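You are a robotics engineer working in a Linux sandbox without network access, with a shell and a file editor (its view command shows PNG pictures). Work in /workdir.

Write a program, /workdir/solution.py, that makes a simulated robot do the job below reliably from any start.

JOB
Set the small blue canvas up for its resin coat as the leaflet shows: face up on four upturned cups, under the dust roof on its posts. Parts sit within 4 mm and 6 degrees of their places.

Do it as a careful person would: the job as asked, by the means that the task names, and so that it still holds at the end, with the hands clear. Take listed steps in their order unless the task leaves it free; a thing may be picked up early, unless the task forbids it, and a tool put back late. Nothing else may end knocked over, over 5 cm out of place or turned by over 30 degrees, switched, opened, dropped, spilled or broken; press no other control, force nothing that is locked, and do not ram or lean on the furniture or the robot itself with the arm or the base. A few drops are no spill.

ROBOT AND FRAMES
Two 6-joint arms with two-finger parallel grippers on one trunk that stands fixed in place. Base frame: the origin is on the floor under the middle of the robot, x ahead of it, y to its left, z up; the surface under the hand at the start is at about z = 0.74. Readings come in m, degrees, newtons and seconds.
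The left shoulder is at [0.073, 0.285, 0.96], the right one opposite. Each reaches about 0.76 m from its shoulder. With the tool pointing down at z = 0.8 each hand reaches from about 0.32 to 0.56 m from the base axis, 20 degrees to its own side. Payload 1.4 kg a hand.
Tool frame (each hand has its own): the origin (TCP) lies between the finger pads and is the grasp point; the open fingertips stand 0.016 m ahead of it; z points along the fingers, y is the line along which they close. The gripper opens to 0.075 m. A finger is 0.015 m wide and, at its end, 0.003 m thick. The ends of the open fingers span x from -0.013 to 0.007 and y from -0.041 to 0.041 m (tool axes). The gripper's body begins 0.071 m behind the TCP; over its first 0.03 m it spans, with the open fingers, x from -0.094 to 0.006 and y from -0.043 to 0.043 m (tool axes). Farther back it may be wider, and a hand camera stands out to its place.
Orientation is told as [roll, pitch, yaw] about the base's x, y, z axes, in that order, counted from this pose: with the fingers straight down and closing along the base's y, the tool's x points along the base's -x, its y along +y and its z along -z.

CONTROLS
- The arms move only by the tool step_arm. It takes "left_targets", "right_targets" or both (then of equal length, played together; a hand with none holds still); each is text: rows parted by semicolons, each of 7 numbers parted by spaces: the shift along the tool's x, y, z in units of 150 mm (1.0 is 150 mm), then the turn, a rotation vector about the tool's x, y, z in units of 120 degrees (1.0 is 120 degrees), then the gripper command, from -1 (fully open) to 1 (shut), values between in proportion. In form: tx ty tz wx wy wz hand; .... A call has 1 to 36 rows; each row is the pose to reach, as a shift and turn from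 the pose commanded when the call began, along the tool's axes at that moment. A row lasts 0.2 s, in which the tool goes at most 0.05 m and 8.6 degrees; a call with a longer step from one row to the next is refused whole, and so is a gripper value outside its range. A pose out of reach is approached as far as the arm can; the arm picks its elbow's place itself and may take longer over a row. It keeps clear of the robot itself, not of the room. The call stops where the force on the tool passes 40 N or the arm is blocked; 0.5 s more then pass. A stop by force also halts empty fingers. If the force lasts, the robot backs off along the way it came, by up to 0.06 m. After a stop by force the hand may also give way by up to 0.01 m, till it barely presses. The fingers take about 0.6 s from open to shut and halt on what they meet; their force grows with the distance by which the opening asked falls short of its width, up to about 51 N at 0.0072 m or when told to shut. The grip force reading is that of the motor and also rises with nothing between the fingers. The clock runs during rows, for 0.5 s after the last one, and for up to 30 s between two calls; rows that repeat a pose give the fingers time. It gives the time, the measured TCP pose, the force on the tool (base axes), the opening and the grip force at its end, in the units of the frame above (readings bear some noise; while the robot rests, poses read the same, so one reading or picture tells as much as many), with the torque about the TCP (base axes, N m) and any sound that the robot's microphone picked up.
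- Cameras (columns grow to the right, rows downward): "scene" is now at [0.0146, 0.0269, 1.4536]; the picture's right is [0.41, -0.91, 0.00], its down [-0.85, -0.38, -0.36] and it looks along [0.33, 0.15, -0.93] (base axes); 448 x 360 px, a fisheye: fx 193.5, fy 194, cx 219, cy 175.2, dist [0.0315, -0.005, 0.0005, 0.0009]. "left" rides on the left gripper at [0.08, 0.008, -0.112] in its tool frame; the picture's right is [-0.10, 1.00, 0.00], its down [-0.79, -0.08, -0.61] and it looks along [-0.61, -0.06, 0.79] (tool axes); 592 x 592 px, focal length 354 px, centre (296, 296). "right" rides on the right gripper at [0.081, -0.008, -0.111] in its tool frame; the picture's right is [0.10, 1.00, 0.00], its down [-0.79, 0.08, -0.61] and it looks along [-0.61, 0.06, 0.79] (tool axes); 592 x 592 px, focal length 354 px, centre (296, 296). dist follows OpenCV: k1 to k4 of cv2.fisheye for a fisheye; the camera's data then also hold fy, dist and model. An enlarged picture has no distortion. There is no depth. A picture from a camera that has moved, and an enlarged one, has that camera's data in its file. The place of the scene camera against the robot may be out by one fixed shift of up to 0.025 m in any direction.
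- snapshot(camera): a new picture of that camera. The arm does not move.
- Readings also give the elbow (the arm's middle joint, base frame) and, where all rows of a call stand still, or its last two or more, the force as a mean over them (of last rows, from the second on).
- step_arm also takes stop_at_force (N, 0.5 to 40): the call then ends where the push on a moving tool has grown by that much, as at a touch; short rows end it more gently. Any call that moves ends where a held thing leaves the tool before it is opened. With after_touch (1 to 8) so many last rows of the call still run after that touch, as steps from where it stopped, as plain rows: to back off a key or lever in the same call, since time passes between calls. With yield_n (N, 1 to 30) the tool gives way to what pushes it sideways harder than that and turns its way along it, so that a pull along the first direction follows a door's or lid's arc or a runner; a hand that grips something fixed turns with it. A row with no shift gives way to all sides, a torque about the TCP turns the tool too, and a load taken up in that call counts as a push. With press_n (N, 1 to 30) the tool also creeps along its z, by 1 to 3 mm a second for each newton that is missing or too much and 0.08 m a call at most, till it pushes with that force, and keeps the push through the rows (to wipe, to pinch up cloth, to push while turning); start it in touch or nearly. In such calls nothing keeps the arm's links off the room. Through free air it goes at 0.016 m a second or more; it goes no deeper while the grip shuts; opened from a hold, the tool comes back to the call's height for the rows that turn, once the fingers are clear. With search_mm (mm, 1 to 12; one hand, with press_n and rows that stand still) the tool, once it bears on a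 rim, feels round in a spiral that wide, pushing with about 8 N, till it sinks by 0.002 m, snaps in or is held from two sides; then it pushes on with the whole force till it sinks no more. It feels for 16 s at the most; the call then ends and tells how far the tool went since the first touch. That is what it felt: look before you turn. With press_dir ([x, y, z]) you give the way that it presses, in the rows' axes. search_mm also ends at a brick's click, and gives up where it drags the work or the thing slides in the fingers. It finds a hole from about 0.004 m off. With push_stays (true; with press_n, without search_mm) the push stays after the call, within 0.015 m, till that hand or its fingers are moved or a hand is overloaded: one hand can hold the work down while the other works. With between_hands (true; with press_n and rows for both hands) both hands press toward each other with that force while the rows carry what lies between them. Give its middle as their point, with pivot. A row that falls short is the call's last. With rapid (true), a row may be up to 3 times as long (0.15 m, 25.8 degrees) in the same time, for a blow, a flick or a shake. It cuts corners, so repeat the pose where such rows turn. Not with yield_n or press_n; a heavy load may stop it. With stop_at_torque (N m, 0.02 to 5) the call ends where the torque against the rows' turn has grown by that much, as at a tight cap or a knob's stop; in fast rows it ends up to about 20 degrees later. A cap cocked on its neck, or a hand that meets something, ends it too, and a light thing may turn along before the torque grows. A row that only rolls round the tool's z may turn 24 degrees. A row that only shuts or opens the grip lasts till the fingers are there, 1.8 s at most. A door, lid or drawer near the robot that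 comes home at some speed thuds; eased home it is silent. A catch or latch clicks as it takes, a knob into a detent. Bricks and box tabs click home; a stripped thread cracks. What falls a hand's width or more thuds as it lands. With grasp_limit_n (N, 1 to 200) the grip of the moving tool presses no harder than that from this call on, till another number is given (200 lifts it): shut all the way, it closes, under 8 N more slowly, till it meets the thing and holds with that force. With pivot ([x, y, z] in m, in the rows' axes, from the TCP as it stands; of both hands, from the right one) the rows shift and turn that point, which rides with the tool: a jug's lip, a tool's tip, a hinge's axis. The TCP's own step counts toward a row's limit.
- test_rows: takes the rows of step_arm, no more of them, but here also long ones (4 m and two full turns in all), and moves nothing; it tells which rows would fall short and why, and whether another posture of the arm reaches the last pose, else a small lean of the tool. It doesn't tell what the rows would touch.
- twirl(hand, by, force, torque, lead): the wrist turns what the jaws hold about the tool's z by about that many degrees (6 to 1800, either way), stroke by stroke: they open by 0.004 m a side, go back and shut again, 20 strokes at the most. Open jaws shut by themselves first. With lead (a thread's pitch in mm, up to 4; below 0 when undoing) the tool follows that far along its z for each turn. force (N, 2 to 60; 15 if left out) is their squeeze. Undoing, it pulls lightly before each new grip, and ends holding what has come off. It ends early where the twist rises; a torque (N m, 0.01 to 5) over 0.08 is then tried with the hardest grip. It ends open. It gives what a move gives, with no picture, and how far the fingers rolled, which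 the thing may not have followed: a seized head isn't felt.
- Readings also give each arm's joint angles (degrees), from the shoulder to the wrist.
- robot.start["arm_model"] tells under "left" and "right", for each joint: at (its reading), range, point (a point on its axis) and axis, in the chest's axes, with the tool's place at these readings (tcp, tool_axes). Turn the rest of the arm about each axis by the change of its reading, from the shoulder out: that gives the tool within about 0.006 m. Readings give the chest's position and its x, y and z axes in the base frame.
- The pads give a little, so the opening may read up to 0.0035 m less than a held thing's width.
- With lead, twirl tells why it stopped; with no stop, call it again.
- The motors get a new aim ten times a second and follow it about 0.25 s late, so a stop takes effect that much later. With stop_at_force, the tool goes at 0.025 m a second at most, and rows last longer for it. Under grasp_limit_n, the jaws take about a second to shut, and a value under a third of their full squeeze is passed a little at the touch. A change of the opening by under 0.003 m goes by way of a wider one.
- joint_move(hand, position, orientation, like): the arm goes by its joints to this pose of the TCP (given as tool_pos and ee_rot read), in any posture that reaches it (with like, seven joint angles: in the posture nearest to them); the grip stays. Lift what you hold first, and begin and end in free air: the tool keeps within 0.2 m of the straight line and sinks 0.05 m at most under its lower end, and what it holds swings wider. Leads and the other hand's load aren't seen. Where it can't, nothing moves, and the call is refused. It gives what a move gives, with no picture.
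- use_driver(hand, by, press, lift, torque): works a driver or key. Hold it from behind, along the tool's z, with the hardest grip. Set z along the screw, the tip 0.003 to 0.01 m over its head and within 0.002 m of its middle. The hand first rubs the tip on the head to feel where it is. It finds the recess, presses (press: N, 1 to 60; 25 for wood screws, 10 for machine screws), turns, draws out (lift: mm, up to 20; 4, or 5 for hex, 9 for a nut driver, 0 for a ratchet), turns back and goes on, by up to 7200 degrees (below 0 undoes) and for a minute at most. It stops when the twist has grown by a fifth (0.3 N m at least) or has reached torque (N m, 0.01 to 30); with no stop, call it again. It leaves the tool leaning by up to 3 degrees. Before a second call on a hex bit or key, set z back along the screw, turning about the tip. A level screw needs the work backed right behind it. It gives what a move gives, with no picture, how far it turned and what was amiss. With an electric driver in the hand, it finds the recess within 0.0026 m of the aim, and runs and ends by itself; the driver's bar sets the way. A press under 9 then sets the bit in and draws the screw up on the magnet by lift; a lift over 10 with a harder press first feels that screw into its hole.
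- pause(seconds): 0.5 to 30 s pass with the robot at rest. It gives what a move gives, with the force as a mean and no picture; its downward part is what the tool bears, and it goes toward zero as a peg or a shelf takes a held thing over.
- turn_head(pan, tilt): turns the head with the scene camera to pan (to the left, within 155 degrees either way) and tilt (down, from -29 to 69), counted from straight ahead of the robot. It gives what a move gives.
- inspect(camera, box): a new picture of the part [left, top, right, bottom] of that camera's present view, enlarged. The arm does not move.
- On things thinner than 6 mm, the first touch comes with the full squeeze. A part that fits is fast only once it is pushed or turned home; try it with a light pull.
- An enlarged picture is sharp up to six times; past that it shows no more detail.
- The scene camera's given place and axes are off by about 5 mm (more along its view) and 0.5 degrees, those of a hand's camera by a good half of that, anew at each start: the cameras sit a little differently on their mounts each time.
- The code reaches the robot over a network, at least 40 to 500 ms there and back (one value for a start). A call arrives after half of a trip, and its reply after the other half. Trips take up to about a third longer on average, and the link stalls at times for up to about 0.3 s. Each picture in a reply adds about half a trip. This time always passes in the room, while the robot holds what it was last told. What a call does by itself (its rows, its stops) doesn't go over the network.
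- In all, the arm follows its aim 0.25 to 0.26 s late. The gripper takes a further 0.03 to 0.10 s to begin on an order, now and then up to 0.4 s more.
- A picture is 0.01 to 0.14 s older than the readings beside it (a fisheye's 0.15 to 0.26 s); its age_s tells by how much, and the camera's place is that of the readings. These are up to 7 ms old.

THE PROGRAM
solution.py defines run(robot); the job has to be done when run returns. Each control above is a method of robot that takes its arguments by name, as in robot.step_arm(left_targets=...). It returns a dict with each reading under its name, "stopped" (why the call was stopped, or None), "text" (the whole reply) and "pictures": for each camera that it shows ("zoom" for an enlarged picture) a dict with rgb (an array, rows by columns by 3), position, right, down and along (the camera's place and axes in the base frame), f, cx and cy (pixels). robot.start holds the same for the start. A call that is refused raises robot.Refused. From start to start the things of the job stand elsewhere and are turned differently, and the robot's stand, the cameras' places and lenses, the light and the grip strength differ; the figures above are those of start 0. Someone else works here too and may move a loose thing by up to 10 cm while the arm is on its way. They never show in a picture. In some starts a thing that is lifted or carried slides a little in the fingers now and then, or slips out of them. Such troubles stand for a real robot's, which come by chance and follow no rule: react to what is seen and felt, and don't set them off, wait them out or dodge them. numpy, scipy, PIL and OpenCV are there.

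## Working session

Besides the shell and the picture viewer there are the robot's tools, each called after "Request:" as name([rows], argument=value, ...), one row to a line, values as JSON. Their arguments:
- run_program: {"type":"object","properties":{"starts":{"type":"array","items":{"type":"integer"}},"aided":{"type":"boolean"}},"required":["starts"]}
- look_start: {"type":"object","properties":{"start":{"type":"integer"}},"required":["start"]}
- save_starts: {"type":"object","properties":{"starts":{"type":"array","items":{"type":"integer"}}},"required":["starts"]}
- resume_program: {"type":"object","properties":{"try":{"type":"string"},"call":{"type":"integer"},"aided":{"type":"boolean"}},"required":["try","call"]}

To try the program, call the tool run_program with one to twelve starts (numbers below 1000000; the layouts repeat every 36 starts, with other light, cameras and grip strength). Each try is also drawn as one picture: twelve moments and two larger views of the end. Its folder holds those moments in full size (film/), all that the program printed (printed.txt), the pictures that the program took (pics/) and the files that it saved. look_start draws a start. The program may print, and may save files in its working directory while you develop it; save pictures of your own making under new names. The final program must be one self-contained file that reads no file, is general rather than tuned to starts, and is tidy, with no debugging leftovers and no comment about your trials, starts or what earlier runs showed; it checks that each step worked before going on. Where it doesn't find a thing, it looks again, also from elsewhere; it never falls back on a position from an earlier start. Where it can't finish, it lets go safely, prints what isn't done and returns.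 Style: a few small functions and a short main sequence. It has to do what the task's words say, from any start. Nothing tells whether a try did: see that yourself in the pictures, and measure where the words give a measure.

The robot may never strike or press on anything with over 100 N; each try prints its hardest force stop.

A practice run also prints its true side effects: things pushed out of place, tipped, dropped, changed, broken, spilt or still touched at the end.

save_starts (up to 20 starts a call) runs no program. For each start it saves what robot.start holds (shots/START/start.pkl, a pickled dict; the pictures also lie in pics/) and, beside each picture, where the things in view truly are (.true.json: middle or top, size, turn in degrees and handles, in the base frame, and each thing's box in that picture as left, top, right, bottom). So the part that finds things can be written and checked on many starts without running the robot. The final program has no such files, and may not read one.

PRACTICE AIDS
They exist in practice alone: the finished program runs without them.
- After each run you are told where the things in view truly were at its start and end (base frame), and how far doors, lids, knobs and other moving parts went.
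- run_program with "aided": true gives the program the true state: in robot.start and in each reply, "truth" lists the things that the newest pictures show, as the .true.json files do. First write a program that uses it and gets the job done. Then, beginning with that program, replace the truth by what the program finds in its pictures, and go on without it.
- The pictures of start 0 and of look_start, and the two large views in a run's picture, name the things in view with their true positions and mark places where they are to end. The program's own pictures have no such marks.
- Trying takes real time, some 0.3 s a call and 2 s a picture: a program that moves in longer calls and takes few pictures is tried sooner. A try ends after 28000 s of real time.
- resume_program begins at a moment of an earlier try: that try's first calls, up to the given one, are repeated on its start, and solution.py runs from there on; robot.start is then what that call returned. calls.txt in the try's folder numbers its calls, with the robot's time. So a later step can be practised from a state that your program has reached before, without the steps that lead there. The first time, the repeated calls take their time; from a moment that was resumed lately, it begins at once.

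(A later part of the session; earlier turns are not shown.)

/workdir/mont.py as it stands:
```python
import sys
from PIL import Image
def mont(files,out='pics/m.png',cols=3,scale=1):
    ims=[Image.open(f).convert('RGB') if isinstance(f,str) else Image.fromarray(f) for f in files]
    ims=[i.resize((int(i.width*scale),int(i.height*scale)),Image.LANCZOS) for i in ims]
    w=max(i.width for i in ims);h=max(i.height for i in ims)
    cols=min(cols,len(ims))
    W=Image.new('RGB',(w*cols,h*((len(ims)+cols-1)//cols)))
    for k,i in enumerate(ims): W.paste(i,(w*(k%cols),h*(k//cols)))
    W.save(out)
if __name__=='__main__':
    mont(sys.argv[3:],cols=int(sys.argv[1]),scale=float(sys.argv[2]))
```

```bash
cd /workdir && cat src/30_shapes.py src/40_kin.py
```

```text
# ---------------------------------------------------------------- the parts' shapes
# A part's frame lies in the middle of its foot, z upward.

WARMER, COLDER, BRIGHTER, DARKER, REDDER, ANY = np.array(
    [[0, .25, 0], [0, -.2, 0], [.2, 0, 0], [-.1, 0, 0], [0, 0, -.3], [0, 0, 0]])


def ring(radius, z, change, half=(0, 0), centre=(0, 0), gap=.004):
    """Edge points of a level circle or, with half sides, of a rounded rectangle."""
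    count = int(np.clip(1.6 * radius / gap, 0 if any(half) else 6, 12))
    rows = []
    for k, (sx, sy) in enumerate([(1, 1), (-1, 1), (-1, -1), (1, -1)]):
        corner, following = np.multiply(half, (sx, sy)), np.multiply(half, (-sy, sx))
        steps = int(norm(following - corner) / gap + .1)
        rows += [[*corner, k + (i + .5) / count] for i in range(count)]
        rows += [[*(corner + (following - corner) * (i + .5) / steps), k + 1] for i in range(steps)]
    x, y, quarter = np.array(rows).T
    c, s, o = np.cos(quarter * np.pi / 2), np.sin(quarter * np.pi / 2), np.zeros(len(x))
    return np.c_[centre[0] + x + radius * c, centre[1] + y + radius * s, o + z,
                 -s, c, o, c, s, o, np.tile(change, (len(x), 1))]


def outline(eye, low, high, change, sides=0, ends=(True, True), **where):
    """Silhouette, seen from eye, of the solid between two rings, each given as (radius, z)."""
    foot = ring(*low, change, **where)
    rise = foot[:, 6:9] * (high[0] - low[0]) + [0, 0, high[1] - low[1]]
    top = foot + np.pad(rise, ((0, 0), (0, 9)))
    facing = np.sum(np.cross(foot[:, 3:6], rise) * (eye - foot[:, :3]), 1) > 0
    parts = [foot[(facing == (eye[2] > low[1])) & bool(ends[0])], top[(facing != (eye[2] > high[1])) & bool(ends[1])]]
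    if sides:
        middle = np.r_[where.get("centre", (0, 0)), low[1]]
        slope, away = (high[0] - low[0]) / (high[1] - low[1]), eye - middle
        cosine = (low[0] + slope * away[2]) / (norm(away[:2]) + 1e-9)
        for sign in (1, -1) if abs(cosine) < 1 else ():
            angle = np.arctan2(away[1], away[0]) + sign * np.arccos(cosine)
            out = np.array([np.cos(angle), np.sin(angle), 0])
            up = out * slope + [0, 0, 1]
            parts.append([np.r_[middle + out * low[0] + up * (high[1] - low[1]) * (i + .5) / sides,
                                up, out, change] for i in range(sides)])
    return np.vstack(parts)


CORNERS = np.array([(1, 1), (-1, 1), (-1, -1), (1, -1)])
PADS, SOCKETS = CORNERS * .05, CORNERS * (.105, .085)
SLOTS = [(0, y) for y in (-.066, -.022, .022, .066)]
TABLE, FLOOR, SOCKET_TOP, BLOCK_TOP = .74, .004, .026, .035
CUP_HEIGHT, CANVAS_HALF, CANVAS_THICK, POST_LENGTH, SKIRT = .045, .075, .018, .12, .019
LEAFLET_FACE = shift(y=-.094) @ turn("x", 62)
FINGER = np.array([[7.3, 1.9, 13.2], [7.1, 6.6, -12.6], [6.9, 23, -51.2],
                   [-5.1, .3, 16.5], [-18.4, .3, 1.8], [-28.2, .3, -14]]) / 1000


def tray_edges(eye):
    return np.vstack([outline(eye, (.012, 0), (.012, .014), WARMER, half=(.113, .093))]
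                     + [ring(.0061, SOCKET_TOP, BRIGHTER, centre=c) for c in SOCKETS]
                     + [ring(.0116, SOCKET_TOP, DARKER, centre=c) for c in SOCKETS]
                     + [ring(.0202, .0076, DARKER, centre=c) for c in PADS])


def cup_edges(eye):
    return outline(eye, (.0255, 0), (.0189, CUP_HEIGHT), WARMER, sides=6, gap=.003)


def canvas_edges(eye):
    return outline(eye, (.002, .0005), (.002, .0175), WARMER, half=(.073, .073), gap=.003)


def post_edges(eye, start=.002):
    return outline(eye, (.0059, start), (.0059, .118), ANY, sides=24, ends=(start < .01, True))


def holder_edges(eye):
    return ring(.001, .026, ANY, half=(.021, .085))


def full_holder_edges(eye):
    return np.vstack([holder_edges(eye)] + [
        outline(eye, (.0059, .026), (.0059, .122), ANY, sides=16, ends=(False, True), centre=c) for c in SLOTS])


def knob_edges(eye):
    return np.vstack([outline(eye, (.0142, .04), (.0142, .051), REDDER, sides=3, ends=(False, True), gap=.002),
                      outline(eye, (.0135, .022), (.0135, .03), REDDER, ends=(True, False))])


def roof_edges(eye):
    return np.vstack([outline(eye, (.0063, 0), (.0063, .0215), WARMER, half=(.113, .093)), knob_edges(eye)])


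def leaflet_edges(_):
    edges = ring(.001, 0, DARKER * 1.5, half=(.209, .147), centre=(0, .148), gap=.008)
    axes = LEAFLET_FACE[:3, :3].T
    return np.c_[apply(LEAFLET_FACE, edges[:, :3]), edges[:, 3:6] @ axes, edges[:, 6:9] @ axes, edges[:, 9:]]


def finger_edges(width):
    rows = []
    for side in (1, -1):
        p = (FINGER + [0, width / 2, 0]) * [1, side, 1]
        rows += [np.r_[p[0] - [0, side * .001, 0], 0, 1, 0, 1, 0, 1, .3, 0, 0]] * 3
        rows += [np.r_[p[i] + (p[i + 1] - p[i]) * t, p[i + 1] - p[i], 0, side * out, 0, .3, 0, 0]
                 for i, out in [(0, 1), (1, 1), (3, -1), (4, -1)] for t in np.linspace(.08, .92, 12)]
    return np.array(rows)


def solid(half_x, half_y, low, high, rounding=0, at=np.eye(4)):
    """An upright box with rounded corners: its middle's pose, half sizes and corner radius."""
    return at @ shift(z=(low + high) / 2), np.array([half_x, half_y, (high - low) / 2]), rounding


def rod(radius, low, high, centre=(0, 0)):
    return solid(radius, radius, low, high, radius, shift(*centre))


def distance(points, solids):
    """Each point's distance from the nearest solid, negative inside."""
    flat, least = np.reshape(points, (-1, 3)), 1.
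    for at, half, rounding in solids:
        x, y, z = (abs(apply(inv(at), flat)) - half + [rounding, rounding, 0]).T
        side = np.hypot(np.maximum(x, 0), np.maximum(y, 0)) + np.minimum(np.maximum(x, y), 0) - rounding
        least = np.minimum(least, np.hypot(np.maximum(side, 0), np.maximum(z, 0))
                           + np.minimum(np.maximum(side, z), 0))
    return np.broadcast_to(least, len(flat)).reshape(np.shape(points)[:-1])


# name: edges, solids, turn that leaves it looking the same, range of its colour's warmth
KINDS = {
    "tray": (tray_edges, [solid(.125, .105, 0, .014, .012)] + [rod(.012, 0, SOCKET_TOP, c) for c in SOCKETS],
             180, (-.3, .6)),
    "cup": (cup_edges, [rod(.0255, 0, .015), rod(.0235, .015, .03), rod(.021, .03, CUP_HEIGHT)], 0, (-2, -.1)),
    "canvas": (canvas_edges, [solid(CANVAS_HALF, CANVAS_HALF, 0, CANVAS_THICK)], 90, (-3, .5)),
    "block": (None, [solid(.05, .05, 0, BLOCK_TOP)], 90, None),
    "holder": (holder_edges, [solid(.022, .086, 0, .026)], 180, (.35, 1.2)),
    "post": (post_edges, [rod(.006, 0, POST_LENGTH)], 0, (.5, 1.3)),
    "roof": (roof_edges, [solid(.119, .099, 0, .022), rod(.014, .022, .052)], 180, (-.3, .65)),
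    "leaflet": (leaflet_edges, [solid(.21, .149, -.06, 0, at=LEAFLET_FACE @ shift(y=.149)),
                                solid(.2, .085, 0, .03)], 360, (-.3, .6)),
}


class Part:
    """A thing on the table, with its pose as last seen."""

    def __init__(self, name, at=None):
        self.name, self.at = name, at
        self.edges, self.body, self.period, self.warmth = KINDS[name]

    def solids(self, at=None):
        return [((self.at if at is None else at) @ own, half, rounding) for own, half, rounding in self.body]

    def corners(self, at=None):
        signs = np.array(list(itertools.product((1, -1), repeat=3)))
        return np.vstack([apply(own, signs * half) for own, half, _ in self.solids(at)])

    def shell(self):
        """Points spread over its body, in its own frame."""
        points = []
        for own, half, rounding in self.body:
            grid = np.array(list(itertools.product(*[np.linspace(-h, h, int(h / .012) + 2) for h in half])))
            if rounding == half[0]:
                grid[:, :2] /= np.maximum(norm(grid[:, :2], axis=1, keepdims=True) / rounding, 1)
            points.append(apply(own, grid[(grid[:, 2] < half[2]) | (half[2] > .02)]))
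        return np.vstack(points)

    def unhidden(self, at, others):
        """Its shape at that pose, less the edge points that other parts hide."""
        solids = [s for other in others if other is not self for s in other.solids()]

        def shape(eye):
            edges = self.edges(eye)
            rays = eye - edges[:, :3]
            steps = np.arange(.004, .12, .004)[:, None, None] * rays / norm(rays, axis=1)[:, None]
            return edges[distance(apply(at, edges[:, :3] + steps), solids).min(0) > .001]
        return shape


# ---------------------------------------------------------------- the arms' geometry

SIDES = {"left": 1, "right": -1}
DOWN = turn("y", 180)
LIMITS = np.array([[-140, -84, 24, -84, -80, -114], [140, 114, 171, 84, 80, 114]])
FULL_OPEN = .075
PINCH = shift(-.003, 0, .008)  # the middle of the pads' ends, in the tool's frame
# Balls (x, y, z, radius in mm) that stand for one shut finger and for the rest of the hand.
FINGER_BALLS = np.array([[-1, 1, 9, 7], [-9, 2, -8, 12], [-4, 8, -33, 12], [-27, 5, -32, 12], [-7, 14, -60, 15],
                         [-35, 12, -60, 15], [-62, 5, -62, 12], [-88, 2, -66, 10]]) / 1000
HAND_BALLS = np.array([[x, y, -85, 16] for x in (-10, -44, -80) for y in (-30, 0, 30)]
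                      + [[-44, 0, z, 33] for z in (-115, -145, -170)]
                      + [[-85, 0, -112, 18], [87, 0, -121, 24], [52, 0, -120, 12], [20, 0, -120, 12]]) / 1000
# Convex pieces (mm) that cover half of the shut hand in its own camera's picture.
HAND_MASK = [[(9, -1, 15), (9, 4, 15), (-5, -1, 18), (-19, -1, 3), (-29, -1, -14), (9, 9, -13), (9, -1, -13)],
             [(9, 9, -12), (9, -1, -12), (-29, -1, -12), (-55, -1, -60), (9, -1, -70), (9, 26, -50), (9, 32, -70)],
             [(8, -45, -63), (8, 32, -63), (-20, 45, -100), (-20, 30, -140), (-20, -45, -140)]]


def links(side, q):
    """Poses of the shoulder, elbow, two wrist links and tool for (many sets of) joint angles."""
    q = np.moveaxis(q, -1, 0)
    shoulder = shift(.06, .3 * SIDES[side], .96) @ turn("z", q[0]) @ shift(.02) @ turn("y", q[1])
    elbow = shoulder @ shift(z=.264) @ turn("y", q[2] - 90)
    upper_wrist = elbow @ shift(.245, 0, .06) @ turn("y", q[3] - 90)
    wrist = upper_wrist @ shift(z=-.074) @ turn("x", q[4])
    return shoulder, elbow, upper_wrist, wrist, wrist @ turn("z", q[5]) @ shift(-.044, 0, -.1663) @ DOWN


def joint_angles(side, tool):
    """Joint angles for (many) tool poses; beyond reach the elbow's falls under its limit."""
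    x, y, z = np.moveaxis((tool @ [.044, 0, .1663, -1])[..., :3] * -1 - [.06, .3 * SIDES[side], .96], -1, 0)
    swing = np.arctan2(y, x)
    m = turn("z", -np.degrees(swing)) @ tool @ DOWN
    pitch = np.arctan2(m[..., 0, 2], m[..., 2, 2])
    out, up = np.hypot(x, y) - .02 + .074 * np.sin(pitch), z + .074 * np.cos(pitch)
    span, a, b = np.hypot(out, up), .264, np.hypot(.245, .06)
    lift = np.arctan2(out, up) - np.arccos(np.clip((a * a + span ** 2 - b * b) / (2 * a * span), -1, 1))
    bend = (np.arccos(np.clip((span ** 2 - a * a - b * b) / (2 * a * b), -1, 1)) + np.arctan2(.06, .245)
            - 5 * np.maximum(span - a - b, 0))
    return np.degrees(np.stack([swing, lift, bend, pitch + np.pi - lift - bend,
                                -np.arcsin(np.clip(m[..., 1, 2], -1, 1)),
                                np.arctan2(m[..., 1, 0], m[..., 1, 1])], -1))


def arm_balls(frames, opening):
    """Centres and radii of the balls that stand for an arm."""
    shoulder, elbow, upper_wrist, _, tool = frames
    finger = FINGER_BALLS + [0, opening / 2, 0, 0]
    sets = [(tool, np.vstack([finger, finger * [1, -1, 1, 1], HAND_BALLS])),
            (upper_wrist, np.array([[0, 0, 0, .042], [.065, 0, -.074, .036], [.05, 0, -.03, .03]])),
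            (elbow, np.array([[0, 0, 0, .05]] + [[x, 0, .06, .035] for x in (.06, .11, .16, .2)])),
            (shoulder, np.array([[0, 0, z, .036] for z in (.1, .15, .2)]))]
    return (np.concatenate([apply(at, balls[:, :3]) for at, balls in sets], -2),
            np.concatenate([balls[:, 3] for _, balls in sets]))


def line(start, end, count):
    """That many poses on the straight way from start to end, the end included."""
    move = to_vector(inv(start) @ end)
    return np.array([start @ from_vector(move * (i + 1) / count) for i in range(count)])
```

```bash
cd /workdir && cat src/50_arm.py src/60_bench.py
```

```text
# ---------------------------------------------------------------- moving an arm

# A fading shake of the joints' aims, about as wide as their friction, lets them settle.
SHAKE = np.array([.55, 1.8, -1.8, 1.3, .95, .95])
ROOM = [solid(1, 1.5, 0, TABLE, at=shift(1.1)), solid(.155, .42, .86, .895), rod(.06, 0, 1.6)]


def camera_pose(picture):
    u, _, v = np.linalg.svd(np.array([picture["right"], picture["down"], picture["along"]]).T)
    return pose(picture["position"], u @ v)


class Arm:
    """One arm. Its poses are true ones, in the frame in which the head camera maps the table."""

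    def __init__(self, bench, side):
        self.bench, self.side = bench, side
        self.error = np.zeros(9)  # the joints' offsets and the shoulder's shift
        self.local = pose()  # what the last look adds to these errors, near where it was taken
        self.aim = None  # the joint angles last ordered
        self.aim_sure = False
        self.opening = FULL_OPEN
        self.held = self.hold = None  # the part in the fingers and its pose in the tool's frame
        picture = bench.now["pictures"][side]
        mount = inv(self.reading()) @ camera_pose(picture)
        fingers = Fit([View(picture, mount)], lambda _: finger_edges(self.width()), pose(), [.004] * 3 + [.05] * 3)
        self.mount = inv(fingers.at) @ mount if fingers.share > .5 else mount
        self.rest = np.array([75 * SIDES[side], -2, 100, 74, 0, 0])

    def reading(self):
        axes = Rotation.from_euler("xyz", self.bench.now[self.side + "_ee_rot"], degrees=True).as_matrix()
        return pose(self.bench.now[self.side + "_tool_pos"], axes) @ DOWN

    def width(self):
        return self.bench.now[self.side + "_grip_width"]

    def joints(self):
        return joint_angles(self.side, self.reading())

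    def frames(self, q):
        base = self.local @ pose(self.error[6:])
        return [base @ at for at in links(self.side, q + self.error[:6])]

    def tool(self):
        return self.frames(self.joints())[-1]

    def solve(self, tool):
        return joint_angles(self.side, inv(self.local @ pose(self.error[6:])) @ tool) - self.error[:6]

    def learn(self, sightings):
        """Fits the arm's errors to pairs of joint readings and true tool poses."""
        def misfit(error):
            gaps = [to_vector(inv(true) @ pose(error[6:]) @ links(self.side, q + error[:6])[-1])
                    / ([.0017] * 3 + [.3] * 3) for q, true in sightings]
            return np.concatenate(gaps + [error / [.5, .7, .7, 3, 2.5, 5, .02, .02, .005]])
        self.error = least_squares(misfit, self.error, x_scale=[1] * 6 + [.005] * 3, loss="soft_l1", f_scale=2).x

    def slack(self, q):
        """Degrees left to the nearest joint limit."""
        true = q + self.error[:6]
        return np.minimum(np.minimum(q, true) - LIMITS[0], LIMITS[1] - np.maximum(q, true)).min(-1)

    def clearance(self, q, solids, opening):
        centres, radii = arm_balls(self.frames(q), opening)
        return (distance(centres, solids) - radii).min(-1)

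    def obstacles(self, *but):
        other = self.bench.arms["left" if self.side == "right" else "right"]
        centres, radii = arm_balls(other.frames(other.joints()), FULL_OPEN)
        low, high = (centres - radii[:, None]).min(0), (centres + radii[:, None]).max(0)
        return (ROOM + [(pose((low + high) / 2), (high - low) / 2, 0)]
                + [s for part in self.bench.parts if part not in (self.held, *but) for s in part.solids()])

    def strain(self, tools, opening, *but):
        """How awkward each tool pose is: near a joint's limit, near an obstacle, the wrist bent."""
        q = self.solve(tools)
        tight = np.maximum(0, 1 - self.slack(q) / 14)
        near = np.maximum(0, 1 - self.clearance(q, self.obstacles(*but), opening) / .012)
        straight = np.maximum(0, 80 - q[..., 2]) / 20
        return 10 * tight ** 2 + 10 * near ** 2 + straight ** 2 + (q[..., 4] / 70) ** 2 + (q[..., 5] / 110) ** 2

    def play(self, path, openings=None, **options):
        """Sends a list of joint angles as rows of tool poses."""
        openings = np.broadcast_to(self.opening if openings is None else openings, len(path))
        for first in range(0, len(path), 36):
            back = inv(links(self.side, self.aim)[-1])
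            chunk = slice(first, first + 36)
            rows = [np.r_[to_vector(back @ at) / ([.15] * 3 + [120] * 3), np.clip(1 - 2 * gap / FULL_OPEN, -1, 1)]
                    for at, gap in zip(links(self.side, np.array(path[chunk]))[-1], openings[chunk])]
            text = "; ".join(" ".join(f"{value:.6f}" for value in row) for row in rows)
            reply = self.bench.call("step_arm", **{self.side + "_targets": text}, **options)
            self.aim, self.opening = path[chunk][-1], openings[chunk][-1]
            if self.held:
                self.held.at = self.tool() @ self.hold
            if reply["stopped"]:
                self.aim, self.aim_sure = self.joints(), False
                raise Trouble(f"the {self.side} arm stopped: {reply['stopped']}")

    def jump(self, q):
        """Goes by the robot's own joint move, after which the aim is known exactly."""
        at = links(self.side, q)[-1]
        angles = Rotation.from_matrix((at @ DOWN)[:3, :3]).as_euler("xyz", degrees=True)
        reply = self.bench.call("joint_move", hand=self.side, position=at[:3, 3].tolist(),
                                orientation=angles.tolist())
        self.aim_sure = not reply["stopped"]
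        self.aim = q if self.aim_sure else self.joints()

    def glide(self, target, pace=.008, settle=14, opening=None):
        """Moves the tool straight to a pose, or through poses, by pace a row, and lets it settle."""
        poses = target
        if np.ndim(target) == 2:
            start = self.frames(self.aim)[-1]
            move = to_vector(inv(start) @ target)
            poses = line(start, target, int(max(norm(move[:3]) / pace, norm(move[3:]) / 3)) + 1)
        path = self.solve(poses)
        if self.slack(path[-1]) < -3.5:
            raise Trouble(f"the {self.side} arm cannot reach there")
        fade = np.r_[np.full(len(path), .8), np.linspace(1, 0, settle)] * bool(settle)
        path = np.vstack([path] + [path[-1]] * settle)
        if opening is not None:
            opening = np.pad(np.broadcast_to(opening, len(poses)), (0, settle), "edge")
        self.play(path + np.outer(fade * (-1) ** np.arange(len(path)), SHAKE), opening)

    def route(self, goal):
        """A bowed way in joint space that keeps the arm and its load clear of everything."""
        t = np.linspace(0, 1, 25)[:, None]
        straight, bows = self.aim + (goal - self.aim) * t, np.sin(np.pi * t * [1, 2, 3])
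        solids, rng = self.obstacles(), np.random.default_rng(0)
        if self.held:
            load = apply(self.hold, self.held.shell())

        def costs(paths):
            frames = self.frames(paths)
            centres, radii = arm_balls(frames, self.width())
            room = (distance(centres, solids) - radii).min(-1)
            tipping = 0
            if self.held:
                room = np.minimum(room, distance(apply(frames[-1], load), solids).min(-1))
                tipping = (1 - (frames[-1] @ self.hold)[..., 2, 2]).mean(-1)
            way = np.pad(np.cumsum(norm(np.diff(frames[-1][..., :3, 3], axis=-2), axis=-1), -1), ((0, 0), (1, 0)))
            wanted = np.minimum(.03, np.minimum(room[:, :1] + .4 * way, room[:, -1:] + .4 * (way[:, -1:] - way)))
            short = np.maximum(wanted - room, 0)
            over = np.maximum(min(0, self.slack(straight).min()) - self.slack(paths), 0)
            return (way[:, -1] + norm(np.diff(paths, axis=-2), axis=-1).sum(-1) / 400 + 3 * tipping
                    + 30 * short.max(-1) + 60 * short.mean(-1) + .2 * over.max(-1)), short.max(-1)

        best, spread = np.zeros((3, 6)), np.outer([1, .5, .35], [6, 16, 16, 16, 6, 6])
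        for attempt in range(30):
            tries = np.concatenate([[best], best + rng.standard_normal((50, 3, 6)) * spread * rng.random((50, 1, 1))])
            cost, short = costs(straight + bows @ tries)
            best, spread = tries[cost.argmin()], spread * .93
            if attempt >= 5 and short[cost.argmin()] < .004:
                break
        if short[cost.argmin()] > .022:
            raise Trouble(f"the {self.side} arm finds no clear way")
        return straight + bows @ best

    def travel(self, goal, opening=None):
        """Goes through free air to a tool pose or to joint angles, starting and ending gently."""
        self.local = pose()
        if not self.aim_sure:
            self.jump(self.joints())
        path = self.route(self.solve(goal) if goal.ndim == 2 else goal)
        tools = links(self.side, path)[-1]
        moves = np.array([to_vector(step) for step in inv(tools[:-1]) @ tools[1:]])
        effort = np.r_[0, np.cumsum(np.max([norm(moves[:, :3], axis=1) / .04, norm(moves[:, 3:], axis=1) / 7.5,
                                            abs(np.diff(path, axis=0)).max(1) / 10], 0) + 1e-6)]
        count = int(effort[-1]) + 4
        speed = np.minimum(np.minimum(np.arange(count), np.arange(count)[::-1]) + 1, 4)
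        marks = np.cumsum(speed) / speed.sum() * effort[-1]
        self.play(np.array([np.interp(marks, effort, joint) for joint in path.T]).T, opening)

    def park(self):
        if abs(self.aim - self.rest).max() > 3:
            self.travel(self.rest)

    def grip(self, opening, force=200, rows=4):
        self.play([self.aim] * rows, opening, grasp_limit_n=force)

    def look(self):
        """A picture from the hand, with the hand itself masked."""
        tool = self.tool()
        view = View(self.bench.call("snapshot", camera=self.side)["pictures"][self.side], tool @ self.mount)
        for block, side in itertools.product(HAND_MASK, (1, -1)):
            view.cover(apply(tool, (np.array(block) / 1000 + [0, self.width() / 2, 0]) * [1, side, 1]))
        return view

    def register(self, part, metres=.005, degrees=.5):
        """Looks at a mapped part and sets the hand's pose, which may be out by that much, right by it."""
        view = self.look()
        free = view.free.copy()
        if self.held:
            edges = self.held.edges((inv(self.hold) @ self.mount)[:3, 3])
            view.cover(apply(self.tool() @ self.hold, edges[:, :3] + .0015 * edges[:, 6:9]))
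        others = [other for other in self.bench.parts if other is not self.held]
        fit = Fit([view], part.unhidden(part.at, others), part.at,
                  about(inv(part.at) @ view.at, [metres] * 3 + [degrees] * 3))
        if fit.share < .5:
            raise Trouble(f"the {part.name} is not where it was")
        self.local = part.at @ inv(fit.at) @ self.local
        view.at, view.free = self.tool() @ self.mount, free
        return view

    def calibrate(self):
        """Looks at the tray from several sides to learn how the true pose differs from the readings."""
        tray, sightings = self.bench.the("tray"), []
        around, tilt, roll = np.random.default_rng(0).uniform([-120, -20, -25], [120, 30, 25], (600, 3)).T
        choices = self.solve(pose(tray.at[:3, 3]) @ turn("z", around) @ turn("y", -tilt) @ turn("x", roll)
                             @ DOWN @ pose(-apply(self.mount, [0, -.07, .29])))
        choices = choices[(self.slack(choices) > 15) & (self.clearance(choices, self.obstacles(), FULL_OPEN) > .07)]
        novelty = -abs(choices[:, 4:]).sum(1)
        for _ in range(4):
            q = choices[novelty.argmax()]
            novelty = np.minimum(novelty if sightings else np.inf, norm((choices - q) * [1, 1, 1, 1, 1, .5], axis=1))
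            self.travel(q)
            self.register(tray, *((.008, 2) if sightings else (.016, 4)))
            sightings.append((self.joints(), self.tool()))
            self.learn(sightings)
        self.park()

# ---------------------------------------------------------------- the table as the head camera sees it

ON_TABLE = [.006, .006, .0003, .05, .05, 3]
GRID = np.stack(np.meshgrid(np.arange(.17, .8, .008), np.arange(-.8, .56, .008), 0), -1)[:, :, 0]


class Bench:
    """The robot, its latest readings and a map of the parts."""

    def __init__(self, robot):
        self.robot, self.now, self.parts = robot, robot.start, []
        self.arms = {side: Arm(self, side) for side in SIDES}
        self.fisheye = self.head = None

    def call(self, control, **arguments):
        try:
            reply = getattr(self.robot, control)(**arguments)
        except self.robot.Refused as refusal:
            raise Trouble(f"{control} was refused: {refusal}") from None
        if "left_tool_pos" in reply:
            self.now = reply
        return reply

    def all(self, name):
        return [part for part in self.parts if part.name == name]

    def the(self, name):
        return self.all(name)[0]

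    def face(self, pan, tilt):
        self.call("turn_head", pan=pan, tilt=tilt)
        self.call("pause", seconds=1)
        self.fisheye = self.call("snapshot", camera="scene")["pictures"]["scene"]
        self.head = camera_pose(self.fisheye)

    def picture(self, points):
        lens, local = self.fisheye, apply(inv(self.head), points)
        radius = norm(local[:, :2], axis=1, keepdims=True)
        angle = np.arctan2(radius, local[:, 2:])
        bent = angle * (1 + sum(k * angle ** (2 * i + 2) for i, k in enumerate(lens["dist"])))
        pixels = [lens["cx"], lens["cy"]] + local[:, :2] / radius * bent * [lens["f"], lens["fy"]]
        size = np.array(lens["rgb"].shape[1::-1])
        low, high = np.clip(pixels.min(0), 0, size), np.clip(pixels.max(0), 0, size)
        half = np.minimum(np.maximum((high - low) * .55 + 4, 33), size / 2)
        middle = np.clip((low + high) / 2, half, size - half)
        box = np.r_[middle - half, middle + half].astype(int).tolist()
        return self.call("inspect", camera="scene", box=box)["pictures"]["zoom"]

    def view(self, picture):
        view = View(picture, self.head)
        for arm in self.arms.values():
            centres, radii = arm_balls(arm.frames(arm.joints()), arm.width())
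            rim = ring(1, 0, ANY, gap=.3)[:, :3] @ self.head[:3, :3].T
            for centre, radius in zip(centres, radii):
                view.cover(centre + rim * (1.15 * radius + .003))
        return view

    def look(self, points):
        """An enlarged picture of these points from the head, with the arms masked."""
        return self.view(self.picture(points))

    def overview(self):
        """The whole table with the arms out of the way, joined from enlarged pictures."""
        for arm in self.arms.values():
            arm.park()
        whole = {"rgb": np.zeros((560, 1240, 3), np.uint8), "f": 540, "cx": 620, "cy": 280}
        for y in (-.62, .38, .05, -.28):
            tile = self.picture([(x, y + d, TABLE) for x in (.2, .8) for d in (-.2, .2)])
            scale = whole["f"] / tile["f"]
            place = [whole[c] - .5 - scale * (tile[c] - .5) for c in ("cx", "cy")]
            cv2.warpAffine(np.ascontiguousarray(tile["rgb"], np.uint8), np.c_[np.eye(2) * scale, place], (1240, 560),
                           whole["rgb"], borderMode=cv2.BORDER_TRANSPARENT)
        return self.view(whole)


    def seek(self, view, part, heights=(0,), shape=None, turns=None):
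        """The likeliest poses of a part anywhere on the table, the best first."""
        turns = turn("z", np.arange(0, part.period or 1, 6.) if turns is None else turns)
        guesses = [at for z in heights
                   for at in candidates(view, shape or part.edges, part.warmth, GRID + [0, 0, TABLE + z], turns, 7)]
        fits = [Fit([view], shape or part.unhidden(at, self.parts), at, ON_TABLE) for at in guesses]
        return sorted(fits, key=lambda fit: -fit.count * fit.share)

    def refit(self, part, guess=None, spread=ON_TABLE):
        """Fits a part near where it is expected, in an enlarged picture."""
        guess = part.at if guess is None else guess
        return Fit([self.look(part.corners(guess))], part.unhidden(guess, self.parts), guess, spread)

    def add(self, name, at):
        part = Part(name, at)
        fit = self.refit(part)
        if fit.share < .5:
            raise Trouble(f"a {name} is not to be seen")
        part.at = fit.at
        self.parts.append(part)
        return part

    def survey(self):
        """Maps all parts, after setting the head camera's pose right by the tray, which lies level."""
        self.parts = []
        view, tray = self.overview(), Part("tray")
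        seen = self.refit(tray, self.seek(view, tray)[0].at, [.015, .015, .015, .5, .5, 2]).at
        level = shift(*seen[:2, 3], TABLE) @ turn("z", yaw(seen))
        self.head = view.at = level @ inv(seen) @ self.head
        self.add("tray", level)
        canvas = self.add("canvas", self.seek(view, Part("canvas"), [BLOCK_TOP])[0].at)
        self.add("roof", self.seek(view, Part("roof"))[0].at)
        holder = Part("holder", self.seek(view, Part("holder"), shape=full_holder_edges)[0].at)
        self.parts += [holder, Part("block", canvas.at @ shift(z=-BLOCK_TOP))]
        for slot in sorted(apply(holder.at, np.c_[SLOTS, [FLOOR] * 4]), key=norm):
            self.add("post", pose(slot))
        for fit in self.seek(view, Part("cup"))[:4]:
            self.add("cup", fit.at)
        leaflets = self.seek(view, Part("leaflet"), turns=np.arange(-114, -62, 4))
        self.parts.append(Part("leaflet", leaflets[0].at))
```

```bash
cd /workdir && cat src/70_handle.py src/dev.py src/t_cup.py src/dbg.py lib.py
```

```text
# ---------------------------------------------------------------- picking and placing

# name: height of the pinch, opening on the way, grip force, width when held, lift that frees it
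GRIPS = {"cup": (.033, .07, 10, .044, .02), "post": (.098, .036, 30, .012, .036), "roof": (.042, .06, 40, .028, .03)}
SLIDE = [.003, .001, .003, 1.5, 5, 1.5]  # how a held part may lie off, in the tool's axes


def choose(arm, part, place):
    """The easiest pinch from above: its strain, the tool's pose on the part, the place turned to suit."""
    height, opening, _, _, lift = GRIPS[part.name]
    tilts, sides = np.arange(-10, 66, 5)[:, None], np.arange(-180, 180, 6)
    grasps = shift(z=height) @ turn("z", sides) @ turn("y", -tilts) @ DOWN @ inv(PINCH)
    here, there = (arm.strain(np.array([at, shift(z=lift) @ at])[:, None, None] @ grasps, opening, part).max(0)
                   for at in (part.at, place))
    unlike = wrap(sides[:, None] - sides, part.period or 6) != 0
    strain = here[:, :, None] + there[:, None] + 1e3 * unlike + (tilts[..., None] / 30) ** 2
    t, i, j = np.unravel_index(strain.argmin(), strain.shape)
    return strain.min(), grasps[t, i], place @ grasps[t, j] @ inv(grasps[t, i])


def pick(arm, part, grasp):
    _, opening, force, width, lift = GRIPS[part.name]
    arm.travel(part.at @ grasp @ shift(z=-.07), opening)
    arm.register(part, .007)
    arm.glide(part.at @ grasp @ shift(z=-.03), settle=8)
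    arm.register(part, .002)
    arm.glide(part.at @ grasp)
    arm.grip(0, force, 8)
    if abs(arm.width() - width) > .006:
        raise Trouble(f"the fingers missed the {part.name}")
    arm.held, arm.hold = part, inv(arm.tool()) @ part.at
    arm.glide(shift(z=lift) @ part.at @ grasp, .004, 0)


def feel(arm):
    """Looks how the held part lies in the fingers, from the hand and from the head."""
    part, bench = arm.held, arm.bench
    view = arm.register(bench.the("tray"))
    guess = arm.tool() @ arm.hold
    fit = Fit([view, bench.look(part.corners(guess))], part.unhidden(guess, bench.parts), guess,
              about(inv(arm.hold) @ PINCH, SLIDE))
    if fit.share < .4:
        raise Trouble(f"the {part.name} is not to be seen in the fingers")
    part.at, arm.hold = fit.at, inv(arm.tool()) @ fit.at


def align(arm, target, tolerance):
    """Brings the held part to a pose over the tray, by sight."""
    arm.travel(shift(z=.02) @ target @ inv(arm.hold))
    feel(arm)
    lead = pose()
    for _ in range(4):
        arm.glide(lead @ target @ inv(arm.hold), settle=18)
        feel(arm)
        if apart(arm.held.at, target) < tolerance:
            break
        lead = shift(*.6 * (target - arm.held.at)[:2, 3]) @ lead
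    return lead


def release(arm, opening):
    arm.held = None
    arm.grip(opening)
    arm.glide(arm.frames(arm.aim)[-1] @ shift(z=-.045), settle=0)


def move(arm, part, place, above, tolerance):
    _, grasp, place = choose(arm, part, place)
    pick(arm, part, grasp)
    lead = align(arm, shift(z=above) @ place, tolerance)
    arm.glide(lead @ place @ inv(arm.hold), .002, 8)
    log('sunk to',brief(part.at))
    release(arm, GRIPS[part.name][1])


# ======== development logging (not part of the final program)
import pickle, sys, os, time, traceback
np.set_printoptions(precision=1, suppress=True, linewidth=200)
MM = np.array([1000, 1000, 1000, 1, 1, 1])
_log = open('log.txt', 'w'); _S = dict(n=0, call=0, truth=[], bench=None)
def log(*a):
    b = _S['bench']
    print(f"[{_S['call']} {b.now['time_s'] if b else 0:.0f}s]", *a, file=_log, flush=True)
def brief(at): return f"{(at[:3,3]*1000).round(1)} yaw {yaw(at):.1f} lean {lean(at):.1f}"
_fit0 = Fit.__init__
def _fit(self, views, shape, guess, spread, *a, **k):
    _fit0(self, views, shape, guess, spread, *a, **k)
    fr = sys._getframe(1); names = []; part = None
    while fr and len(names) < 4:
        names.append(fr.f_code.co_name); part = part or fr.f_locals.get('part'); fr = fr.f_back
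    if 'seek' in names: return
    _S['n'] += 1; nm = getattr(part, 'name', '')
    t = [x for x in _S['truth'] if nm and x['name'].split()[-1] == nm]
    t = min(t, key=lambda x: norm(np.array(x['centre'][:2]) - self.at[:2, 3])) if t else None
    log(f"  fit{_S['n']} {names[1]}/{names[0]} {nm} sh {self.share:.2f} n {self.count} {brief(self.at)} d {((self.at-guess)[:3,3]*1000).round(1)}",
        f"T {[round(c*1000) for c in t['centre'][:2]+t['foot_top_z'][:1]]} {t['yaw']} {t['tilt']}" if t else '')
    ims = []
    for v in views:
        e = shape((inv(self.at) @ v.at)[:3, 3])
        if not len(e): continue
        px = v.pixels(apply(self.at, e[:, :3])); ok = sample(v.free, px[None])[0] > 0
        img = np.ascontiguousarray(v.rgb, np.uint8).copy()
        cv2.drawContours(img, cv2.findContours(v.free, cv2.RETR_LIST, cv2.CHAIN_APPROX_SIMPLE)[0], -1, (255, 255, 0), 1)
        for p in px[ok]: cv2.circle(img, (int(p[0] * 16), int(p[1] * 16)), 12, (255, 0, 0), -1, cv2.LINE_AA, 4)
        ims.append(np.pad(img, ((0, max(0, 592 - img.shape[0])), (0, 0), (0, 0)))[:592])
    if ims: cv2.imwrite(f"fit{_S['n']:03d}.jpg", np.hstack(ims)[..., ::-1], [cv2.IMWRITE_JPEG_QUALITY, 90])
    b = _S['bench']
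    with open('fits.pkl', 'ab') as f:
        pickle.dump(dict(n=_S['n'], name=nm, by=names, guess=guess, spread=spread, at=self.at, share=self.share, truth=_S['truth'],
                     parts=[(p.name, p.at, p is part) for p in b.parts] if b else [],
                     views=[(cv2.imencode('.png', np.dstack([np.uint8(v.rgb), v.free]))[1], v.at, v.f, v.centre) for v in views]), f)
Fit.__init__ = _fit
_call0 = Bench.call
def _call(self, control, **k):
    _S['bench'] = self; _S['call'] += 1
    r = _call0(self, control, **k)
    if r.get('truth') and r.get('pictures'): _S['truth'] = r['truth']
    if r.get('stopped'): log('STOPPED', control, r['stopped'])
    snd = [l for l in r['text'].splitlines() if 'sound' in l.lower() or 'heard' in l.lower()]
    if snd: log('SOUND', snd)
    return r
Bench.call = _call
def _trouble(self, *a):
    Exception.__init__(self, *a); log('TROUBLE', *a)
Trouble.__init__ = _trouble
_learn0 = Arm.learn
def _learn(self, s):
    _learn0(self, s); log('  learn', self.side, 'err', self.error * ([1] * 6 + [1000] * 3))
Arm.learn = _learn
_play0 = Arm.play
def _play(self, path, *a, **k):
    try: _play0(self, path, *a, **k)
    finally:
        n = self.bench.now; t = self.tool(); c = self.frames(self.aim)[-1]
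        log(f" {sys._getframe(2).f_code.co_name}/{sys._getframe(1).f_code.co_name} {self.side[0]} n{len(path)}", t[:3, 3] * 1000, 'lag', (t - c)[:3, 3] * 1000, 'q', self.joints().round(0).astype(int),
            f"w {self.width()*1000:.1f} g {n[self.side+'_finger_force']} F", n[self.side + '_force'])
Arm.play = _play

def run(robot):
    b=Bench(robot)
    for arm in b.arms.values():
        arm.travel(arm.rest)
    b.face(-10,58)
    b.survey()
    arm=b.arms['right']; tray=b.the('tray'); cv=b.the('canvas')
    arm.calibrate()
    far=lambda p:-norm(p[:2]-[.06,-.3])
    for name,spots,above,tol in (('cup',PADS,.02,.002),('post',SOCKETS,.033,.0008)):
        for part,p in zip(b.all(name),sorted(apply(tray.at,np.c_[spots,[FLOOR]*4]),key=far)):
            log('==',name,p*1000,choose(arm,part,pose(p))[0])
            move(arm,part,pose(p),above,tol)
            arm.park()
            part.at=b.refit(part,pose(p),[.004,.004,.001,1,1,.1]).at
def campose(c): 
    u,_,vt=np.linalg.svd(np.array([c['right'],c['down'],c['along']]).T)
    return pose(c['position'],u@vt)
def draw(view,shape,at,img=None,col=(255,0,0)):
    img=view.rgb.copy() if img is None else img
    e=shape((inv(at)@view.at)[:3,3]); px=view.pixels(apply(at,e[:,:3]))
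    ok=sample(view.free,px[None])[0]>0
    for p in px[ok]: cv2.circle(img,(int(p[0]*16),int(p[1]*16)),14,col,-1,cv2.LINE_AA,4)
    return img
def fitdims(data,mk,D,keys,spread=(.012,.012,.012,3,3,3),reaches=(14,12,10,8,6,5,4,4,3,3,3)):
    data=[list(d) for d in data]; D=dict(D); S=np.diag(spread); n=len(keys)
    for reach in reaches:
        A=[];b=[];W=[]
        for j,(v,at) in enumerate(data):
            eye=(inv(at)@v.at)[:3,3]; e=mk(D)(eye)
            seen=sample(v.free,v.pixels(apply(at,e[:,:3]))[None])[0]>0
            st,rates=crossings(v,e,at,reach); off,w=nearest_edges(st,reach)
            J=np.zeros((len(off),n+6*len(data))); J[:,n+6*j:n+6*j+6]=rates@S
            for i,k in enumerate(keys):
                for eps in (1e-9,-1e-9):
                    e2=mk({**D,k:D[k]+eps})(eye)
                    if len(e2)==len(e): break
                J[:,i]=np.sum((e2-e)[seen,:3]/eps*rates[:,:3],1)*.002
            A.append(J);b.append(off);W.append(w)
        A=np.vstack(A);b=np.concatenate(b);W=np.concatenate(W);x=np.zeros(A.shape[1])
        for _ in range(5):
            t=W/(1+((b-A@x)/(reach/3))**2)**2
            H=A.T*t@A+np.eye(len(x)); x=np.linalg.solve(H,A.T@(t*b))
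        for i,k in enumerate(keys): D[k]+=x[i]*.002
        for j,d in enumerate(data): d[1]=d[1]@from_vector(S@x[n+6*j:n+6*j+6])
    sd=np.sqrt(np.diag(inv(H)))
    print({k:(round(float(D[k])*1000,2),round(float(sd[i])*2,2)) for i,k in enumerate(keys)},np.mean(abs(b-A@x)<1.5))
    return D,data
def loadfits(run):
    out={}
    with open(f'/workdir/runs/{run}/fits.pkl','rb') as f:
        while True:
            try: d=pickle.load(f)
            except EOFError: break
            out[d['n']]=d
    return out
def mkviews(d):
    vs=[]
    for png,at,f,c in d['views']:
        im=cv2.imdecode(png,cv2.IMREAD_UNCHANGED)
        v=View(dict(rgb=np.ascontiguousarray(im[...,:3]),f=f,cx=c[0]+.5,cy=c[1]+.5),at); v.free=np.ascontiguousarray(im[...,3]); vs.append(v)
    return vs
import glob,pickle,sys,json,time
for f in sorted(glob.glob('/workdir/src/[1-9]*.py'))+['/workdir/src/dbg.py']: exec(compile(open(f).read(),f,'exec'))
from mont import mont
np.set_printoptions(precision=2,suppress=True,linewidth=200)
MM=np.array([1000,1000,1000,1,1,1])
```

View /workdir/start0/pics/000_scene.png

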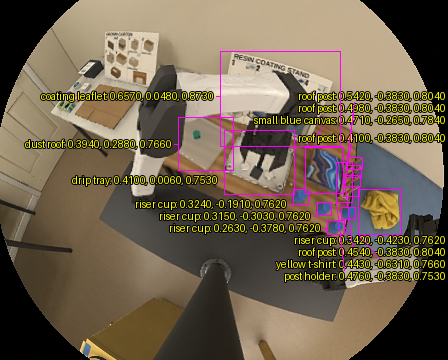

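```bash
cd /workdir && head -60 dump.txt; ls runs; ls runs/018*; ls shots; ls shots/0 shots/0/pics
```

```text
== 0 [0.2754, 0.0006, 0.9563] [0.2154, -0.6114, 0.9565] [24.0, 68.8] [0.0001, -0.0001, 0.96]
   canvas block (0.471, -0.265, 0.757) [0.1, 0.1, 0.035] -90.0  
   coating leaflet (0.657, 0.048, 0.873) [0.42, 0.193, 0.265] -85.0  
   drip tray (0.41, 0.006, 0.753) [0.25, 0.21, 0.026] -89.0  
   dust roof (0.394, 0.288, 0.766) [0.238, 0.198, 0.052] 80.0  
   post holder (0.476, -0.383, 0.753) [0.044, 0.172, 0.026] -90.0  
   riser cup (0.263, -0.378, 0.762) [0.051, 0.051, 0.045] -162.0  
   riser cup (0.315, -0.303, 0.762) [0.051, 0.051, 0.045] -92.0  
   riser cup (0.324, -0.191, 0.762) [0.051, 0.051, 0.045] 137.0  
   riser cup (0.342, -0.423, 0.762) [0.051, 0.051, 0.045] -107.0  
   roof post (0.41, -0.383, 0.804) [0.012, 0.012, 0.12] -90.0  
   roof post (0.454, -0.383, 0.804) [0.012, 0.012, 0.12] -90.0  
   roof post (0.498, -0.383, 0.804) [0.012, 0.012, 0.12] -90.0  
   roof post (0.542, -0.383, 0.804) [0.012, 0.012, 0.12] -90.0  
   small blue canvas (0.471, -0.265, 0.784) [0.15, 0.15, 0.018] -90.0  
   yellow t-shirt (0.443, -0.631, 0.766) None None  
== 1 [0.272, -0.0244, 0.9582] [0.1575, -0.5369, 0.9857] [-24.3, 68.8] [-0.0, -0.0, 0.96]
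   drip tray (0.519, -0.25, 0.753) [0.25, 0.21, 0.026] 91.0  
   dust roof (0.46, 0.044, 0.766) [0.238, 0.198, 0.052] -173.0  
   post holder (0.511, -0.588, 0.753) [0.044, 0.172, 0.026] -87.0  
   riser cup (0.352, -0.171, 0.762) [0.051, 0.051, 0.045] -71.0  
   riser cup (0.356, -0.571, 0.762) [0.051, 0.051, 0.045] 128.0  
   riser cup (0.428, -0.472, 0.762) [0.051, 0.051, 0.045] 14.0  
   roof post (0.445, -0.592, 0.804) [0.012, 0.012, 0.12] -87.0  
   roof post (0.489, -0.589, 0.804) [0.012, 0.012, 0.12] -87.0  
   roof post (0.533, -0.587, 0.804) [0.012, 0.012, 0.12] -87.0  
   roof post (0.577, -0.584, 0.804) [0.012, 0.012, 0.12] -87.0  
   small blue canvas (0.578, -0.453, 0.784) [0.15, 0.15, 0.018] -96.0  
== 2 [0.2713, 0.0278, 0.9779] [0.2184, -0.5059, 1.0259] [13.6, 68.8] [-0.0001, 0.0, 0.96]
   canvas block (0.521, -0.204, 0.757) [0.1, 0.1, 0.035] -93.0  
   coating leaflet (0.677, 0.111, 0.873) [0.42, 0.193, 0.265] -90.0  
   drip tray (0.429, 0.034, 0.753) [0.25, 0.21, 0.026] -3.0  
   dust roof (0.422, 0.317, 0.766) [0.238, 0.198, 0.052] 167.0  
   post holder (0.497, -0.336, 0.753) [0.044, 0.172, 0.026] -90.0  
   riser cup (0.306, -0.259, 0.762) [0.051, 0.051, 0.045] -1.0  
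   riser cup (0.31, -0.139, 0.762) [0.051, 0.051, 0.045] -91.0  
   riser cup (0.336, -0.333, 0.762) [0.051, 0.051, 0.045] -14.0  
   riser cup (0.384, -0.177, 0.762) [0.051, 0.051, 0.045] -114.0  
   roof post (0.431, -0.337, 0.804) [0.012, 0.012, 0.12] -90.0  
   roof post (0.475, -0.336, 0.804) [0.012, 0.012, 0.12] -90.0  
   roof post (0.519, -0.336, 0.804) [0.012, 0.012, 0.12] -90.0  
   roof post (0.563, -0.336, 0.804) [0.012, 0.012, 0.12] -90.0  
   small blue canvas (0.521, -0.204, 0.784) [0.15, 0.15, 0.018] -93.0  
   yellow t-shirt (0.443, -0.581, 0.766) None None  
== 3 [0.2672, 0.0522, 0.9989] [0.2075, -0.517, 1.0094] [22.4, 68.8] [-0.0002, 0.0001, 0.96]
   drip tray (0.504, -0.033, 0.753) [0.25, 0.21, 0.026] -82.0  
   dust roof (0.472, 0.279, 0.766) [0.238, 0.198, 0.052] -172.0  
   riser cup (0.323, -0.139, 0.762) [0.051, 0.051, 0.045] -155.0  
   riser cup (0.34, -0.244, 0.762) [0.051, 0.051, 0.045] -108.0  
   riser cup (0.404, -0.378, 0.762) [0.051, 0.051, 0.045] 8.0  
   riser cup (0.419, -0.217, 0.762) [0.051, 0.051, 0.045] 5.0  
   roof post (0.488, -0.374, 0.804) [0.012, 0.012, 0.12] -90.0  
   roof post (0.532, -0.374, 0.804) [0.012, 0.012, 0.12] -90.0  
   roof post (0.576, -0.374, 0.804) [0.012, 0.012, 0.12] -90.0  
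   roof post (0.62, -0.375, 0.804) [0.012, 0.012, 0.12] -90.0  
   small blue canvas (0.571, -0.257, 0.784) [0.15, 0.15, 0.018] -88.0  
   yellow t-shirt (0.493, -0.631, 0.766) None None  
== 4 [0.2711, 0.0201, 0.9874] [0.2992, -0.2582, 1.0176] [-3.6, 68.8] [0.0001, -0.0, 0.96]
   coating leaflet (0.64, 0.082, 0.873) [0.42, 0.193, 0.265] -87.0  
   drip tray (0.406, 0.05, 0.753) [0.25, 0.21, 0.026] -93.0  
002_start1
004_start0
005_start0
006_start0
007_start0
008_start0
008_start2
009_start0
009_start20
009_start48
010_start16
010_start6
011_start0
011_start1
011_start21
012_start0
013_start0
014_start0
015_start0
016_start2
016_start3
016_start8
017_start0
018_start0
018_start5
runs/018_start0:
calls.txt
d.pkl
film
film.png
fit001.jpg
fit002.jpg
fits.pkl
log.txt
pics
printed.txt
solution.py

runs/018_start5:
calls.txt
d.pkl
film
film.png
fit001.jpg
fit002.jpg
fits.pkl
log.txt
pics
printed.txt
solution.py
0
1
10
11
12
13
14
15
16
17
18
19
2
20
21
22
23
3
4
5
6
7
8
9
shots/0:
pics
start.pkl

shots/0/pics:
000_left.json
000_left.png
000_left.true.json
000_right.json
000_right.png
000_right.true.json
000_scene.json
000_scene.png
000_scene.true.json
```

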